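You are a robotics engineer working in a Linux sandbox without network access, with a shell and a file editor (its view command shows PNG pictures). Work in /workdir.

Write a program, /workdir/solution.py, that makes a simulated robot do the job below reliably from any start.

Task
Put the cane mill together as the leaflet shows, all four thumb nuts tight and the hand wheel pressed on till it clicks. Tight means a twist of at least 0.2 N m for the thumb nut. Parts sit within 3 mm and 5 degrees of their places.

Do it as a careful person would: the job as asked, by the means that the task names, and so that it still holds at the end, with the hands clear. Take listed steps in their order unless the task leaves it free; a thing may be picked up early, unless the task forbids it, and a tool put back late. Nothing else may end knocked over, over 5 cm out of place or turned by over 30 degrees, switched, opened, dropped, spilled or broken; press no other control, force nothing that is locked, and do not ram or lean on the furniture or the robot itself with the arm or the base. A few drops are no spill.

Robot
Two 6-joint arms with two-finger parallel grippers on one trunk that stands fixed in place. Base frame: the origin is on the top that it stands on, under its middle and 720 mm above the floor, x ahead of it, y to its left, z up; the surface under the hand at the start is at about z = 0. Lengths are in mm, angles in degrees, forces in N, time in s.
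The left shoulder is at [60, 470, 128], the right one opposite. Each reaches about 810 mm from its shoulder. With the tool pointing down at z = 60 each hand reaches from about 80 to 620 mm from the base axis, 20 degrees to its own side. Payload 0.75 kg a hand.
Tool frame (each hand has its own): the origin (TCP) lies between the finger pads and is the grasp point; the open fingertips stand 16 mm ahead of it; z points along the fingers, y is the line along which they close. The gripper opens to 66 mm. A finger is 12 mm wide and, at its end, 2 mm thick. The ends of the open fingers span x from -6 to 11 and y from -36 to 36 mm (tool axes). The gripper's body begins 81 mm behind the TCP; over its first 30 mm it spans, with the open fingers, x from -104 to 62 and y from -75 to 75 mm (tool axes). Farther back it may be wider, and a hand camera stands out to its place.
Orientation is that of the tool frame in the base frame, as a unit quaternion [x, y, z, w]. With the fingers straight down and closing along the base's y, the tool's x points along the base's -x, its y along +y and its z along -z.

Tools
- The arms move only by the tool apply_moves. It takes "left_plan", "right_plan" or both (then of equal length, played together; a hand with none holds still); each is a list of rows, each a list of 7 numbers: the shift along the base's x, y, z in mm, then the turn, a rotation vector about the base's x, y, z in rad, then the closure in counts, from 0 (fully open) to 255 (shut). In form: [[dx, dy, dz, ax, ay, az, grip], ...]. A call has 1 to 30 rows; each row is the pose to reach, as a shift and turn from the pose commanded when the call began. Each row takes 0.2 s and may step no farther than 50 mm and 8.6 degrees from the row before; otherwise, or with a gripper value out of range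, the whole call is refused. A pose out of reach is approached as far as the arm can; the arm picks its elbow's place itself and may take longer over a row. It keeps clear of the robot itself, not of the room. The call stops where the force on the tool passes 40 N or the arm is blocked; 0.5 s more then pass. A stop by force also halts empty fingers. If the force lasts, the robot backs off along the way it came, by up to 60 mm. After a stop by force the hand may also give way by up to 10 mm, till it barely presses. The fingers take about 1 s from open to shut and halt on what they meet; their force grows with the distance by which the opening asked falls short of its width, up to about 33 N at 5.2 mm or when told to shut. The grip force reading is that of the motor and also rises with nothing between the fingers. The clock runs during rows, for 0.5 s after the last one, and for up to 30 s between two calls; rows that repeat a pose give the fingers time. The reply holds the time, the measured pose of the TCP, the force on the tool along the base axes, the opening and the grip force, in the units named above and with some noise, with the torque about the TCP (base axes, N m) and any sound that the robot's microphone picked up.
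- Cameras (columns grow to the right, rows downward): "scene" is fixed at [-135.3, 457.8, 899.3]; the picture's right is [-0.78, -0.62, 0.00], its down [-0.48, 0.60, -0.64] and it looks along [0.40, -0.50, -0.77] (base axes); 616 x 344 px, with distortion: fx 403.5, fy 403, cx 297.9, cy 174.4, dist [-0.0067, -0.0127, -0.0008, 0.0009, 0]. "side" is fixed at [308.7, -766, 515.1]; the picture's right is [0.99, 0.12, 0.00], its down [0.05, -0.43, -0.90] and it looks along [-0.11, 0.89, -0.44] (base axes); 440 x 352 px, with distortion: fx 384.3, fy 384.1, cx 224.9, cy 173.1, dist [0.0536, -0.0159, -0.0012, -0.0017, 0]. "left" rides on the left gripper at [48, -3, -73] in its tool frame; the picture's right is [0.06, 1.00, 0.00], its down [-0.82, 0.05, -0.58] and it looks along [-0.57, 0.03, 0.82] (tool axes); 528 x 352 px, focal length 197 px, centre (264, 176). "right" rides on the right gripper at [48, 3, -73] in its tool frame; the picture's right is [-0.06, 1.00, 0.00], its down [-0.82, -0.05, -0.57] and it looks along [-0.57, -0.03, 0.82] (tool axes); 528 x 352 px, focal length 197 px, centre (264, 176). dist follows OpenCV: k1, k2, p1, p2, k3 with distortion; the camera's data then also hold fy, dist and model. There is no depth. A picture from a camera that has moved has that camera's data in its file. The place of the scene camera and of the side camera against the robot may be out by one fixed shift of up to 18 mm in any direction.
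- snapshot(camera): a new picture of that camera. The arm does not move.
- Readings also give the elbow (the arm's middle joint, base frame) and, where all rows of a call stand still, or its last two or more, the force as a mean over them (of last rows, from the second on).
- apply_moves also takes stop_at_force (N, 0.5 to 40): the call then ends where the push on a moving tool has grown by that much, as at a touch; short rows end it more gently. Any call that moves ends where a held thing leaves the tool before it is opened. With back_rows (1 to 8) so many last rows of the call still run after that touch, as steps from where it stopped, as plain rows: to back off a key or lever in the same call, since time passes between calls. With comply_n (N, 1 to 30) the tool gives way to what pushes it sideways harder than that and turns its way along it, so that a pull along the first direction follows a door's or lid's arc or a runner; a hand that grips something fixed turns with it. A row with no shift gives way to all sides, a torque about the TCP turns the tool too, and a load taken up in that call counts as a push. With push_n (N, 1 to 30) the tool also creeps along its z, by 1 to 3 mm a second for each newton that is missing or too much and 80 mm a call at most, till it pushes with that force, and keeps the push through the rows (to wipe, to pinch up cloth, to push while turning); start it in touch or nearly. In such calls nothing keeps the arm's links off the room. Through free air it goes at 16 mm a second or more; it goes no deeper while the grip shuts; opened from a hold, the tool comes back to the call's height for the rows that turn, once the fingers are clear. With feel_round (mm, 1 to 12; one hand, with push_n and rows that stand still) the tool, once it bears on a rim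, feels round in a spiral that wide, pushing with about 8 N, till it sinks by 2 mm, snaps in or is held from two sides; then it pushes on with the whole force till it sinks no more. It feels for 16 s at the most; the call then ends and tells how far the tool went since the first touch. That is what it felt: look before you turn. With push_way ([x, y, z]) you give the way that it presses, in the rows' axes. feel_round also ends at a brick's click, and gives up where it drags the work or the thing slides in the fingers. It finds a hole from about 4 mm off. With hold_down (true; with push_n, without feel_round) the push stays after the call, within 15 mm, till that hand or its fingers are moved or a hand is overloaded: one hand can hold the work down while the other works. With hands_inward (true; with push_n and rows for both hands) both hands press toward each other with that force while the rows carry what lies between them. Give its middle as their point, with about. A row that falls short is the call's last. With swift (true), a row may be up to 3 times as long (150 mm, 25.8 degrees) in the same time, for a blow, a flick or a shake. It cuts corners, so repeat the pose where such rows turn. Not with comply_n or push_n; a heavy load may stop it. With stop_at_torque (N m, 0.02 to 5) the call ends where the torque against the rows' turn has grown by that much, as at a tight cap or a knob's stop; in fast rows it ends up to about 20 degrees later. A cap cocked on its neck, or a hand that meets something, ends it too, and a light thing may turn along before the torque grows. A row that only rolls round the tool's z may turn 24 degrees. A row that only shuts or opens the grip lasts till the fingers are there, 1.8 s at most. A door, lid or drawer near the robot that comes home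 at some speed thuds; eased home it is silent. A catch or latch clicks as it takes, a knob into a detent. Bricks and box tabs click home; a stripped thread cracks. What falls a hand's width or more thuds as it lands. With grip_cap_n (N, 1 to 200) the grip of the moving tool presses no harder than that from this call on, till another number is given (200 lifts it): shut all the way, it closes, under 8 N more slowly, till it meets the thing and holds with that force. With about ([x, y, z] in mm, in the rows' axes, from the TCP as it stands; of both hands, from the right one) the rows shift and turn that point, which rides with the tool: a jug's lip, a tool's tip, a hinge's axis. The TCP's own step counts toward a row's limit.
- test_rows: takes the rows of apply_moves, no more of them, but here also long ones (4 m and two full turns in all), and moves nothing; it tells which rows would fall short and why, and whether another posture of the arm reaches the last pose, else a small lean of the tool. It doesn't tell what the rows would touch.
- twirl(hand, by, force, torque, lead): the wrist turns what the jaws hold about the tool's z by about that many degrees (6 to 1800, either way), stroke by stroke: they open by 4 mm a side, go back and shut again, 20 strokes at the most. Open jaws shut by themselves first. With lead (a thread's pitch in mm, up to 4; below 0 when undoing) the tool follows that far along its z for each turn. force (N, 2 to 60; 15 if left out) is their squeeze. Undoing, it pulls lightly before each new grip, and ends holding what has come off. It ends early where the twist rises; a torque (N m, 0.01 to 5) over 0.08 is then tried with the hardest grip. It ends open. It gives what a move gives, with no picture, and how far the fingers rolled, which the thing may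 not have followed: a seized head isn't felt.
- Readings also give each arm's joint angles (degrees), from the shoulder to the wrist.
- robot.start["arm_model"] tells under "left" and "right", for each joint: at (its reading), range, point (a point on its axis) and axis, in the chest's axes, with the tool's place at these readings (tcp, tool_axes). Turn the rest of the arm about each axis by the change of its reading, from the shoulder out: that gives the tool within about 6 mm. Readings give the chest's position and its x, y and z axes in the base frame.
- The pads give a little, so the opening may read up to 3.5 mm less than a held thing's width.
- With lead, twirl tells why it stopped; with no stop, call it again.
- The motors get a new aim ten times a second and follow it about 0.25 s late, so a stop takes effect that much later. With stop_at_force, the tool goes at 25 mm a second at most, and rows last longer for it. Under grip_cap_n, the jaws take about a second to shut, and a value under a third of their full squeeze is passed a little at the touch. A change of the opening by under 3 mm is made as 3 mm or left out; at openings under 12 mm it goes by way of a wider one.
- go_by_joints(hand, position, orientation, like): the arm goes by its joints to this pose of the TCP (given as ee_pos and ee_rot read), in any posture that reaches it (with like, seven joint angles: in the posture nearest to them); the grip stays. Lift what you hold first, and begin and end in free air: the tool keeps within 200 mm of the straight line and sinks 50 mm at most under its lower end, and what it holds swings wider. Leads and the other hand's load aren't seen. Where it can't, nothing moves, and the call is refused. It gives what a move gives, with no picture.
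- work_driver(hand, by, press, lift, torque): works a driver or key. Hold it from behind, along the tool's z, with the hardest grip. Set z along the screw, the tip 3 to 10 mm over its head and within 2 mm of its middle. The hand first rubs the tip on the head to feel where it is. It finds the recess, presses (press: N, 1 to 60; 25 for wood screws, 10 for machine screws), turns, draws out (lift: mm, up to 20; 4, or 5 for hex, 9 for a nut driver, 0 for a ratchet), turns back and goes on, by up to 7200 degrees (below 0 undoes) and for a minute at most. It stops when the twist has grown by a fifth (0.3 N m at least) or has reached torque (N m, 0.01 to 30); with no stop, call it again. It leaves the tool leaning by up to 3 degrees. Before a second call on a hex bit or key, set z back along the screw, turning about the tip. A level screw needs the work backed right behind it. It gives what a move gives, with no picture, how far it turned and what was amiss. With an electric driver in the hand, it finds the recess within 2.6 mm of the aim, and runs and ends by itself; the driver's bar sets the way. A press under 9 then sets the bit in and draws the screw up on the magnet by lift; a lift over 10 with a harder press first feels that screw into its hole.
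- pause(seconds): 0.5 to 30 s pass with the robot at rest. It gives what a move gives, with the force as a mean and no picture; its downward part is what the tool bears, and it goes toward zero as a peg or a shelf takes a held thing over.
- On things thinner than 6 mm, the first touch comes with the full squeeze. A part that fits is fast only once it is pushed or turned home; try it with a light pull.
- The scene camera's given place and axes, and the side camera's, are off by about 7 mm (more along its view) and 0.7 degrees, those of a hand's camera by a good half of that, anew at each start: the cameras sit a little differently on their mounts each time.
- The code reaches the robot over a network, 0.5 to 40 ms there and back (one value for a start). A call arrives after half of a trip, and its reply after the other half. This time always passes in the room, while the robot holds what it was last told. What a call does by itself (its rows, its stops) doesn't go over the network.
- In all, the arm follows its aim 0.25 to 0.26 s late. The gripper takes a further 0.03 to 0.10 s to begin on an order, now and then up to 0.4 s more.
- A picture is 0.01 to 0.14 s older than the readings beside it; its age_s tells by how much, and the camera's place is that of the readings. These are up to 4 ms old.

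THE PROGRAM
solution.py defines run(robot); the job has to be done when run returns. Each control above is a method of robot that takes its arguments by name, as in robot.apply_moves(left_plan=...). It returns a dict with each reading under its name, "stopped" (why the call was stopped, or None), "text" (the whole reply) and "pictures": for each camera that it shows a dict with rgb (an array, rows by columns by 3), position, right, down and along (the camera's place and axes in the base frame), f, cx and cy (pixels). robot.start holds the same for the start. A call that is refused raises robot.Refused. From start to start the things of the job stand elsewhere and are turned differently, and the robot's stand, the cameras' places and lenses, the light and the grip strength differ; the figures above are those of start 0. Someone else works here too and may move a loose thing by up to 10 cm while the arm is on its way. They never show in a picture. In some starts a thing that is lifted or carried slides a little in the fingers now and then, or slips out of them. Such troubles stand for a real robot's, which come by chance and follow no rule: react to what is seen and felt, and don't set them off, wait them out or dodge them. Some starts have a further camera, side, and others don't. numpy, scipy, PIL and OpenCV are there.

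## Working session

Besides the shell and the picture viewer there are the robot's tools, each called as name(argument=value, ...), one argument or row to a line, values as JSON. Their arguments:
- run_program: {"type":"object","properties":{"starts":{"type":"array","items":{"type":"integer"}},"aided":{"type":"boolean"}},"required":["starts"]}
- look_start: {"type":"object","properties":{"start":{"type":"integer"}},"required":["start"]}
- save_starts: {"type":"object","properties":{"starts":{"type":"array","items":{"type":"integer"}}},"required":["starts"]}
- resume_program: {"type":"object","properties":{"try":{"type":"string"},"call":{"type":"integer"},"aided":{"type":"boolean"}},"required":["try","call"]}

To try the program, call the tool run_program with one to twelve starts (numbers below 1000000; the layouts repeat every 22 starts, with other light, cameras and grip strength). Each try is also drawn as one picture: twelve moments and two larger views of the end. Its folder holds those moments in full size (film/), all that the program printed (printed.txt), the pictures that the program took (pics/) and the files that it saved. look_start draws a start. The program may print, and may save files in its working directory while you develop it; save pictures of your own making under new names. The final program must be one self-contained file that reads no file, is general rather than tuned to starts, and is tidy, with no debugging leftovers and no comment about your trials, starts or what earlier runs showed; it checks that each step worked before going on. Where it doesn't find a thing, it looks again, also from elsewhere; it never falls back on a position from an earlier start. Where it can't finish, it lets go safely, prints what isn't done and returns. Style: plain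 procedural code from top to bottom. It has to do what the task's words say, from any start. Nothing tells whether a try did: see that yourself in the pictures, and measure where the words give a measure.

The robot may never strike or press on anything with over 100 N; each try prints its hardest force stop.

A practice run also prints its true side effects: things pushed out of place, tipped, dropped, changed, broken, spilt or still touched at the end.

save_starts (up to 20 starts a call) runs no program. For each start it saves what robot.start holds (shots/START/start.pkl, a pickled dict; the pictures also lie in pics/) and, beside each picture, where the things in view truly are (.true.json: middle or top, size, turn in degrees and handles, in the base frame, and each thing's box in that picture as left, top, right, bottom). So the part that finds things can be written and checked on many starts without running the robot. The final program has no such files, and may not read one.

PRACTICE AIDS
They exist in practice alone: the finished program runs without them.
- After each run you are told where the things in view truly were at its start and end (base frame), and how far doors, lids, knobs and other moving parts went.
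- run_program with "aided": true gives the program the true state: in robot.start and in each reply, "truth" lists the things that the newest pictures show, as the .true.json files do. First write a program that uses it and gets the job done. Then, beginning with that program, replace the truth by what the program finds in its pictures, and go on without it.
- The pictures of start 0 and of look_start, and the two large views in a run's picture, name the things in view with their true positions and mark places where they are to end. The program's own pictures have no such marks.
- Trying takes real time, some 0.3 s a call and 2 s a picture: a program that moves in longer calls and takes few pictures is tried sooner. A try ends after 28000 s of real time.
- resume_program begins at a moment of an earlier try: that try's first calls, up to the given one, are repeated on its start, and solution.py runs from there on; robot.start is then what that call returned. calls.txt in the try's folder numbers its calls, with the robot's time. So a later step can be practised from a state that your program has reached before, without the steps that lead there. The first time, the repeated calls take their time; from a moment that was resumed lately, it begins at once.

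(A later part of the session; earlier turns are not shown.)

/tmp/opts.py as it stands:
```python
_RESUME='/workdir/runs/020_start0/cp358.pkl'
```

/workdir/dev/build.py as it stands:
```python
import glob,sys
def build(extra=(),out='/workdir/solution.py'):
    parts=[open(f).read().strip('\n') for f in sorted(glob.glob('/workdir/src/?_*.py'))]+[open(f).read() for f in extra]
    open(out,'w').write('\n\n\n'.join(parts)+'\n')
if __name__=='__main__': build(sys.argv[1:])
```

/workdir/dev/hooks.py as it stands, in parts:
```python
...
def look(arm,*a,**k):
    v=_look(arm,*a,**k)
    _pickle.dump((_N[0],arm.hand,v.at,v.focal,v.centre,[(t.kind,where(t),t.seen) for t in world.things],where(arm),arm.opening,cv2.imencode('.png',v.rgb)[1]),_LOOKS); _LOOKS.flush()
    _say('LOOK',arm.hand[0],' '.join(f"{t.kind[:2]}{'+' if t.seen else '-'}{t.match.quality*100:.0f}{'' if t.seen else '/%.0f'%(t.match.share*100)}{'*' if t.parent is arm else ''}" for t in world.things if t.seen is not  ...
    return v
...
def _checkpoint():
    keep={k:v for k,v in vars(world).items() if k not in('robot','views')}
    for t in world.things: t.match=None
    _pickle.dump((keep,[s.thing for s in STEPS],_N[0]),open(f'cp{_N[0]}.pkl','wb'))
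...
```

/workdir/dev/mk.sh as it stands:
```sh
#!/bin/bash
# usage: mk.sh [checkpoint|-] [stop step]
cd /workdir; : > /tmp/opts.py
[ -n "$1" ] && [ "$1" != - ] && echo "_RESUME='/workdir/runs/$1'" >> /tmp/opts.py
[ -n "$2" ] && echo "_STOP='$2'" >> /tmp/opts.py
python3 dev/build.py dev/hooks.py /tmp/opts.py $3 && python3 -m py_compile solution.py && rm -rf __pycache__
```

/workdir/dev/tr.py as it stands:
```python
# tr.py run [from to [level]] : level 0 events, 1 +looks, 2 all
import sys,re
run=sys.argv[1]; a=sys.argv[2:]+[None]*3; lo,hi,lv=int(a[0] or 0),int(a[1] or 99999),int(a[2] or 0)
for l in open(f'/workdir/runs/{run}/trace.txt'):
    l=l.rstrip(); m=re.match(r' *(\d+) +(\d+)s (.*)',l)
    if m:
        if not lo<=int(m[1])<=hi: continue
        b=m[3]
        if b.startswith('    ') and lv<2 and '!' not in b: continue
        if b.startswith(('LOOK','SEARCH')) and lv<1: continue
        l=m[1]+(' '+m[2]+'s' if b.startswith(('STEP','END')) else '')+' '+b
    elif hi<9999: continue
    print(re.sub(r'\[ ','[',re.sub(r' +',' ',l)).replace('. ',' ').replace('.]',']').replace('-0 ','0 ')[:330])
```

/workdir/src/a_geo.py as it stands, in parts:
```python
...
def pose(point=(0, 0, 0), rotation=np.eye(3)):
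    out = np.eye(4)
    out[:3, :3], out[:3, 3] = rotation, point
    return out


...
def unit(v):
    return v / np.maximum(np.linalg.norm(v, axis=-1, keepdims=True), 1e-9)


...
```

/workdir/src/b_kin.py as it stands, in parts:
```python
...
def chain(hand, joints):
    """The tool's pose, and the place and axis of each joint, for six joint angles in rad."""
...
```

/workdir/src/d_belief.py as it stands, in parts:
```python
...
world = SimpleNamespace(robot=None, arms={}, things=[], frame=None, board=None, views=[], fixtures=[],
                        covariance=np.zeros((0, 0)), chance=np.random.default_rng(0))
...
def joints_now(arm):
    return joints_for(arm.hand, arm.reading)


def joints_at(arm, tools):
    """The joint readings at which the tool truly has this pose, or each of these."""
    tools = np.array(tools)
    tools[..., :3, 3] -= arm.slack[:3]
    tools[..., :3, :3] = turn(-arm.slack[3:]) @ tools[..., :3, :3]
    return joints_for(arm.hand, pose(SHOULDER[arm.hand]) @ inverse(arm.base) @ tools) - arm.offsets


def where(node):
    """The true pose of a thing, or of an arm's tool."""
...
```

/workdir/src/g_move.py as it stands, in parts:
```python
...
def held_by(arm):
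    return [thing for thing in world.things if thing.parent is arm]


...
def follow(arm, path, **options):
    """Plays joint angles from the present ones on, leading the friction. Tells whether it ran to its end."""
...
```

resume_program(
  try="020_start0",
  call=358,
)

```text
start 0: the program ran to its end; ended at 520 s after 30 calls; force stops 0; side effects: mill wheel is still touched; picture: runs/025_start0/film.png
truly, at the start (base frame, mm): cane mill frame middle [266.0, -3.0, 93.0], turned -94.0 degrees; short roller middle [127.0, 234.0, 35.0], turned -4.0 degrees; long roller middle [201.0, 227.0, 35.0], turned -4.0 degrees; juice pan middle [307.0, 155.0, 24.0], turned -94.0 degrees; nylon block middle [321.0, 284.0, 33.0], turned -94.0 degrees; brass saddle middle [286.0, -157.0, 24.0], turned -94.0 degrees; nylon block middle [317.0, 229.0, 33.0], turned -94.0 degrees; brass saddle middle [152.0, -148.0, 24.0], turned -94.0 degrees; mill cover middle [283.0, -260.0, 23.0], turned -94.0 degrees; thumb nut middle [131.0, 96.0, 20.0], turned -94.0 degrees; thumb nut middle [127.0, 36.0, 20.0], turned -94.0 degrees; thumb nut middle [123.0, -24.0, 20.0], turned -94.0 degrees; thumb nut middle [119.0, -84.0, 20.0], turned -94.0 degrees; hand wheel middle [140.0, -252.0, 41.0], turned -94.0 degrees; cane mill leaflet middle [497.0, 23.0, 333.0], turned -88.0 degrees; cane mill board middle [222.0, 0.0, 12.0], turned -94.0 degrees
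truly, at the end (base frame, mm): cane mill frame middle [266.0, -3.0, 93.0], turned -94.0 degrees; short roller middle [267.0, 2.0, 86.0], turned -4.0 degrees; long roller middle [266.0, -8.0, 128.0], turned -4.0 degrees; juice pan middle [267.0, -2.0, 44.0], turned -93.0 degrees; nylon block middle [268.0, 38.0, 108.0], turned -94.0 degrees; brass saddle middle [269.0, 38.0, 141.0], turned -94.0 degrees; nylon block middle [263.0, -42.0, 108.0], turned -94.0 degrees; brass saddle middle [263.0, -42.0, 141.0], turned -94.0 degrees; mill cover middle [266.0, -4.0, 164.0], turned -94.0 degrees; thumb nut middle [131.0, 96.0, 20.0], turned -94.0 degrees; thumb nut middle [127.0, 36.0, 20.0], turned -94.0 degrees; thumb nut middle [123.0, -24.0, 20.0], turned -94.0 degrees; thumb nut middle [119.0, -83.0, 20.0], turned -94.0 degrees; hand wheel middle [259.0, -98.0, 130.0], turned 176.0 degrees; cane mill board middle [222.0, 0.0, 12.0], turned -94.0 degrees; cane mill leaflet middle [497.0, 23.0, 333.0], turned -88.0 degrees
```

```bash
cd /workdir && python3 dev/tr.py 025_start0 0 9999 2 | tail -42 | cut -c1-200; python3 dev/see.py 025_start0 378,383,390,392p 2 1.3
```

```text
359 go_by l 1 [0 0 0] F [0 0 2] w 27.5 hand=left position=[np.float64(209.2), np.float64(373.9), np.float64(228.9)] like=[32.1, -34.9, 0.0, 121.0, 0.7, 93.7, 34.9] orientation=[np.float64(-0.024991729
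360 go_by r 1 [0 0 0] F [1 1 3] w 29.2 hand=right position=[np.float64(211.3), np.float64(-390.2), np.float64(241.1)] like=[32.3, -34.6, 0.0, 118.5, -3.8, 97.8, 30.9] orientation=[np.float64(-0.009002
360 PLAN right cost 3.0 grip 0.0 z[3.4 57.2 0 ] goal [266.3 -58.8 128.8] [0.8 0 -0.6] [45.8 15.4 139.9 129.5 72 142.9]
361 r 1 [0 0 0] F [1 0 3] w 48.1 [209 -379.3 242 ]
362 r 14 [-58.7 133.2 -155.2] F [0 1 2] w 48.1 [143.8 -252.5 88 ]
363 LOOK r bo+80 wh+78
364 r 3 [0.9 -0.7 -29.3] F [0 1 4] w 48.1 [144.9 -253.9 58.7]
365 r 1 [1.8 4 4.5] F [-3 -4 -3] w 48.1 [145.7 -254.9 59.1]
366 r 1 [-0.5 7.2 5.5] F [0 -1 -3] w 48.1 [147.1 -248.6 63.4]
367 LOOK r bo+79 wh+75
368 r 2 [-2.2 -4.3 -18.2] F [0 1 3] w 48.1 [147.7 -245.5 51 ]
369 r 1 [0.5 -5.4 -2.2] F [0 1 2] w 48.1 [147.3 -249.4 48.1]
370 r 1 [-2.3 0.8 -8.2] F [1 1 3] w 48.1 [147 -250.2 40 ]
371 r 1 [0 0 0] F [1 0 2] w 27.1 [146.9 -250 39.2]
372 r 5 [2.7 4.5 54.4] F [-1 0 -6] w 27.1 wh[-112.3 -258.1 45.7] ax[0.3 0.5 57.3]
373 LOOK r wh+69* wh[-112.1 -258.1 45.9] ax[0.3 0.6 57.3]
373 PICK_UP 6.7s True wheel right cost 3.0 grip 0.0 z[3.4 57.2 0 ] goal [266.3 -58.8 128.8] slip [0.1 -0.1 -1.8 0 0 -0.4]
374 r 30 [26 103.7 167.7] F [1 3 2] w 27.1 wh[-58.7 -129.8 265.5] ax[12.2 -52.6 -19.2]
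375 r 9 [51.5 17.7 -134.7] F [0 1 1] w 27.1 wh[0.1 -110.2 115.5] ax[-0.3 -57.3 1.9]
376 LOOK r fr+74 wh+64* nu+63 nu+72 wh[0.3 -111.2 114.8] ax[-0.7 -57.3 1.9]
377 r 2 [-0.3 20.1 2.3] F [-3 -3 2] w 27.1 wh[-2.9 -95.2 111.1] ax[0.2 -57.3 0.9]
378 r 1 [4.6 -0.6 11 ] F [-2 -2 -7] w 27.1 wh[-0.2 -93.9 116 ] ax[-0.3 -57.3 0 ]
379 LOOK r fr+53 wh+65* nu+67 nu+72 wh[0.1 -92.9 115.2] ax[-0.1 -57.3 0.1]
380 r 1 [-2.8 11 -8.1] F [-3 -4 1] w 27.1 wh[-3.1 -82.9 115.9] ax[0.7 -57.3 0.1]
381 r 1 [3.1 -3.9 5.5] F [0 1 -7] w 27.1 wh[-0.8 -83 115 ] ax[0.1 -57.3 0.4]
382 r 1 [-0.7 -2 0.3] F [3 3 -5] w 27.1 wh[1.1 -83.7 117 ] ax[0 -57.3 0.1]
383 LOOK r fr+60 wh+65* nu-36/90 nu+66 nu+67 wh[1.4 -84.1 116.7] ax[-0.2 -57.3 0.2]
384 r 1 [-0.4 7.8 -4.1] F [-3 -4 2] w 27.1 push_n=5 wh[1 -79.6 115.3] ax[-0.4 -57.3 0 ]
385 r 1 [-0.7 3 8.7] F [-1 -3 -7] w 27.1 push_n=5 wh[0.2 -74 117.4] ax[0 -57.3 -0.1]
386 r 1 [-0.1 3 -8 ] F [-4 -4 2] w 27.1 push_n=5 wh[-0.6 -69.6 116.3] ax[0.2 -57.3 0.1]
387 r 1 [0.6 1.8 0.6] F [-3 -4 1] w 27.1 push_n=5 wh[-0.1 -65.9 116 ] ax[0.1 -57.3 0.3]
388 LOOK r fr+57 wh+70* nu+57 nu+69 nu+54 wh[0.2 -66.9 116.6] ax[0 -57.3 0.2]
388 21s END
```

View /tmp/m.png

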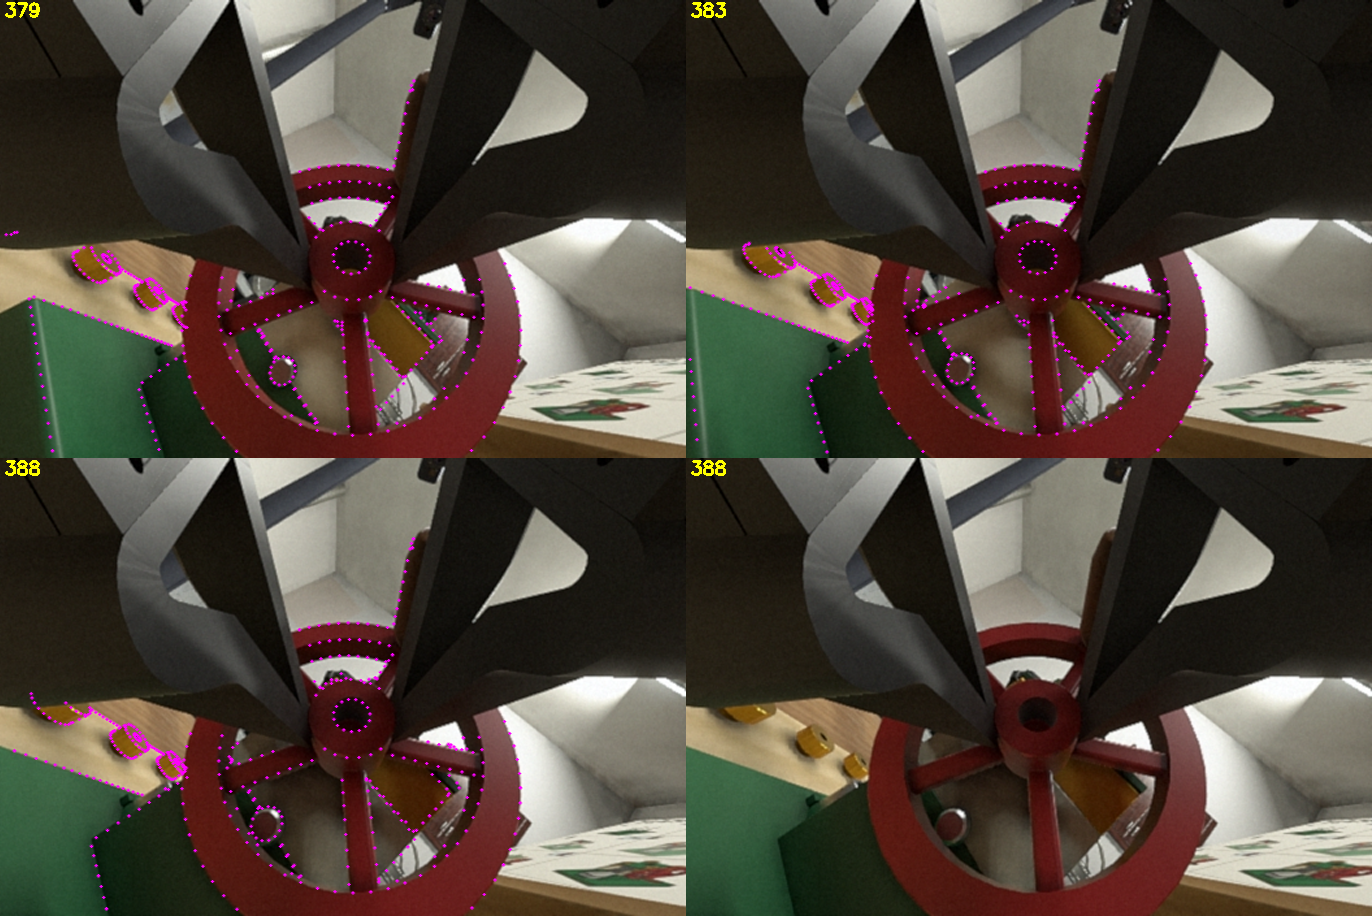

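```bash
cd /workdir && cat > /tmp/x6.py <<'E'
def assemble():
    arm=world.arms['right']; thing=held_by(arm)[0]
    frame=where(world.frame); way=frame[:3,1]
    for force in (5,8,11,14,17,20,24):
        ahead = chain(arm.hand, joints_at(arm, pose(20 * way) @ where(arm)))[0]
        follow(arm,np.array([joints_now(arm)]*7),push_n=force,push_way=list(unit(ahead[:3, 3] - arm.reading[:3, 3])))
        if 'click' in arm.reply['text']: break
    print(arm.reply['text'])
    look(arm)
    _checkpoint()
E
dev/mk.sh 025_start0/cp388.pkl "" /tmp/x6.py
```

```text
(no output)
```

resume_program(
  try="025_start0",
  call=388,
)

```text
start 0: the program ran to its end; ended at 532 s after 8 calls; force stops 0; side effects: mill wheel is still touched; picture: runs/026_start0/film.png
truly, at the start (base frame, mm): cane mill frame middle [266.0, -3.0, 93.0], turned -94.0 degrees; short roller middle [127.0, 234.0, 35.0], turned -4.0 degrees; long roller middle [201.0, 227.0, 35.0], turned -4.0 degrees; juice pan middle [307.0, 155.0, 24.0], turned -94.0 degrees; nylon block middle [321.0, 284.0, 33.0], turned -94.0 degrees; brass saddle middle [286.0, -157.0, 24.0], turned -94.0 degrees; nylon block middle [317.0, 229.0, 33.0], turned -94.0 degrees; brass saddle middle [152.0, -148.0, 24.0], turned -94.0 degrees; mill cover middle [283.0, -260.0, 23.0], turned -94.0 degrees; thumb nut middle [131.0, 96.0, 20.0], turned -94.0 degrees; thumb nut middle [127.0, 36.0, 20.0], turned -94.0 degrees; thumb nut middle [123.0, -24.0, 20.0], turned -94.0 degrees; thumb nut middle [119.0, -84.0, 20.0], turned -94.0 degrees; hand wheel middle [140.0, -252.0, 41.0], turned -94.0 degrees; cane mill leaflet middle [497.0, 23.0, 333.0], turned -88.0 degrees; cane mill board middle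 [222.0, 0.0, 12.0], turned -94.0 degrees
truly, at the end (base frame, mm): cane mill frame middle [267.0, -2.0, 93.0], turned -94.0 degrees; short roller middle [267.0, 3.0, 86.0], turned -4.0 degrees; long roller middle [266.0, -7.0, 128.0], turned -3.0 degrees; juice pan middle [267.0, -1.0, 44.0], turned -93.0 degrees; nylon block middle [269.0, 39.0, 108.0], turned -94.0 degrees; brass saddle middle [269.0, 39.0, 141.0], turned -94.0 degrees; nylon block middle [264.0, -42.0, 108.0], turned -93.0 degrees; brass saddle middle [264.0, -42.0, 141.0], turned -93.0 degrees; mill cover middle [267.0, -3.0, 164.0], turned -93.0 degrees; thumb nut middle [131.0, 97.0, 20.0], turned -94.0 degrees; thumb nut middle [127.0, 37.0, 20.0], turned -94.0 degrees; thumb nut middle [123.0, -23.0, 20.0], turned -94.0 degrees; thumb nut middle [119.0, -83.0, 20.0], turned -94.0 degrees; hand wheel middle [261.0, -87.0, 130.0], turned 177.0 degrees; cane mill board middle [222.0, 1.0, 12.0], turned -94.0 degrees; cane mill leaflet middle [497.0, 23.0, 333.0], turned -88.0 degrees
clock: 531.9
left_ee_pos: [207.8, 374.5, 226.1]
left_ee_rot: [-0.024, 1.0, -0.003, -0.005]
left_wrist_force: [-1.0, 0.7, 0.3]
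left_mean force: [-0.42, 0.1, 0.11]
left_moment: [-0.03, -0.04, 0.01]
left_gripper_width: 27.5
left_finger_force: 0.0
left_joint angles: [32.1, -34.8, 0.0, 121.4, 0.7, 93.7, 34.9]
left_elbow: [-44.1, 534.8, 408.0]
right_ee_pos: [233.3, -74.8, 123.6]
right_ee_rot: [0.691, -0.19, -0.225, -0.66]
right_wrist_force: [-11.0, -29.7, 5.6]
right_mean force: [-11.25, -28.69, 6.24]
right_moment: [0.07, -0.01, -0.13]
right_gripper_width: 26.9
right_finger_force: 32.8
right_joint angles: [46.6, 16.0, 0.0, 138.5, 129.8, 71.3, 143.5]
right_elbow: [156.0, -368.0, 400.1]
right joints allow a turn about the tool's z of: [30.0, -310.0]
chest position: [-0.0, -0.1, 128.1]
chest axes: [[1.0, 0.0, 0.0001], [0.0, 1.0, 0.0001], [-0.0001, -0.0001, 1.0]]
heard: snap
```

```bash
cd /workdir && python3 dev/tr.py 026_start0 0 9999 2 | tail -42 | cut -c1-300; tail -22 runs/026_start0/printed.txt | cut -c1-200
```

```text
389 r 6 [0 0 0] F [-7 -13 4] w 27.1 push_n=5 wh[0.2 -57.6 116.6] ax[0.1 -57.3 0.4]
390 r 6 [0 0 0] F [-4 -12 1] w 27.1 push_n=8 wh[0.3 -57.4 116.5] ax[0.1 -57.3 0.4]
391 r 6 [0 0 0] F [-7 -17 2] w 27.1 push_n=11 wh[0.5 -57.3 116.4] ax[0.1 -57.3 0.3]
392 r 6 [0 0 0] F [-8 -20 3] w 27.1 push_n=14 wh[0.6 -57.1 116.4] ax[0.1 -57.3 0.3]
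393 r 6 [0 0 0] F [-9 -23 4] w 26.9 push_n=17 wh[0.9 -56.8 116.1] ax[0.1 -57.3 0.3]
394 r 6 [0 0 0] F [-9 -25 6] w 26.9 push_n=20 wh[1.2 -56.5 116 ] ax[0.1 -57.3 0.3]
395 r 6 [0 0 0] F [-11 -30 6] w 26.9 push_n=24 wh[1.1 -55.2 116.4] ax[0.2 -57.3 0.3] ! heard: snap
396 LOOK r fr+58 wh+70* nu+52 nu+74 wh[0.3 -55.1 116.6] ax[0.6 -57.3 0 ]
396 35s END
left_ee_pos: [207.8, 374.5, 226.1]
left_ee_rot: [-0.024, 1.0, -0.003, -0.005]
left_wrist_force: [-1.0, 0.7, 0.3]
left_mean force: [-0.42, 0.1, 0.11]
left_moment: [-0.03, -0.04, 0.01]
left_gripper_width: 27.5
left_finger_force: 0.0
left_joint angles: [32.1, -34.8, 0.0, 121.4, 0.7, 93.7, 34.9]
left_elbow: [-44.1, 534.8, 408.0]
right_ee_pos: [233.3, -74.8, 123.6]
right_ee_rot: [0.691, -0.19, -0.225, -0.66]
right_wrist_force: [-11.0, -29.7, 5.6]
right_mean force: [-11.25, -28.69, 6.24]
right_moment: [0.07, -0.01, -0.13]
right_gripper_width: 26.9
right_finger_force: 32.8
right_joint angles: [46.6, 16.0, 0.0, 138.5, 129.8, 71.3, 143.5]
right_elbow: [156.0, -368.0, 400.1]
right joints allow a turn about the tool's z of: [30.0, -310.0]
chest position: [-0.0, -0.1, 128.1]
chest axes: [[1.0, 0.0, 0.0001], [0.0, 1.0, 0.0001], [-0.0001, -0.0001, 1.0]]
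heard: snap
```

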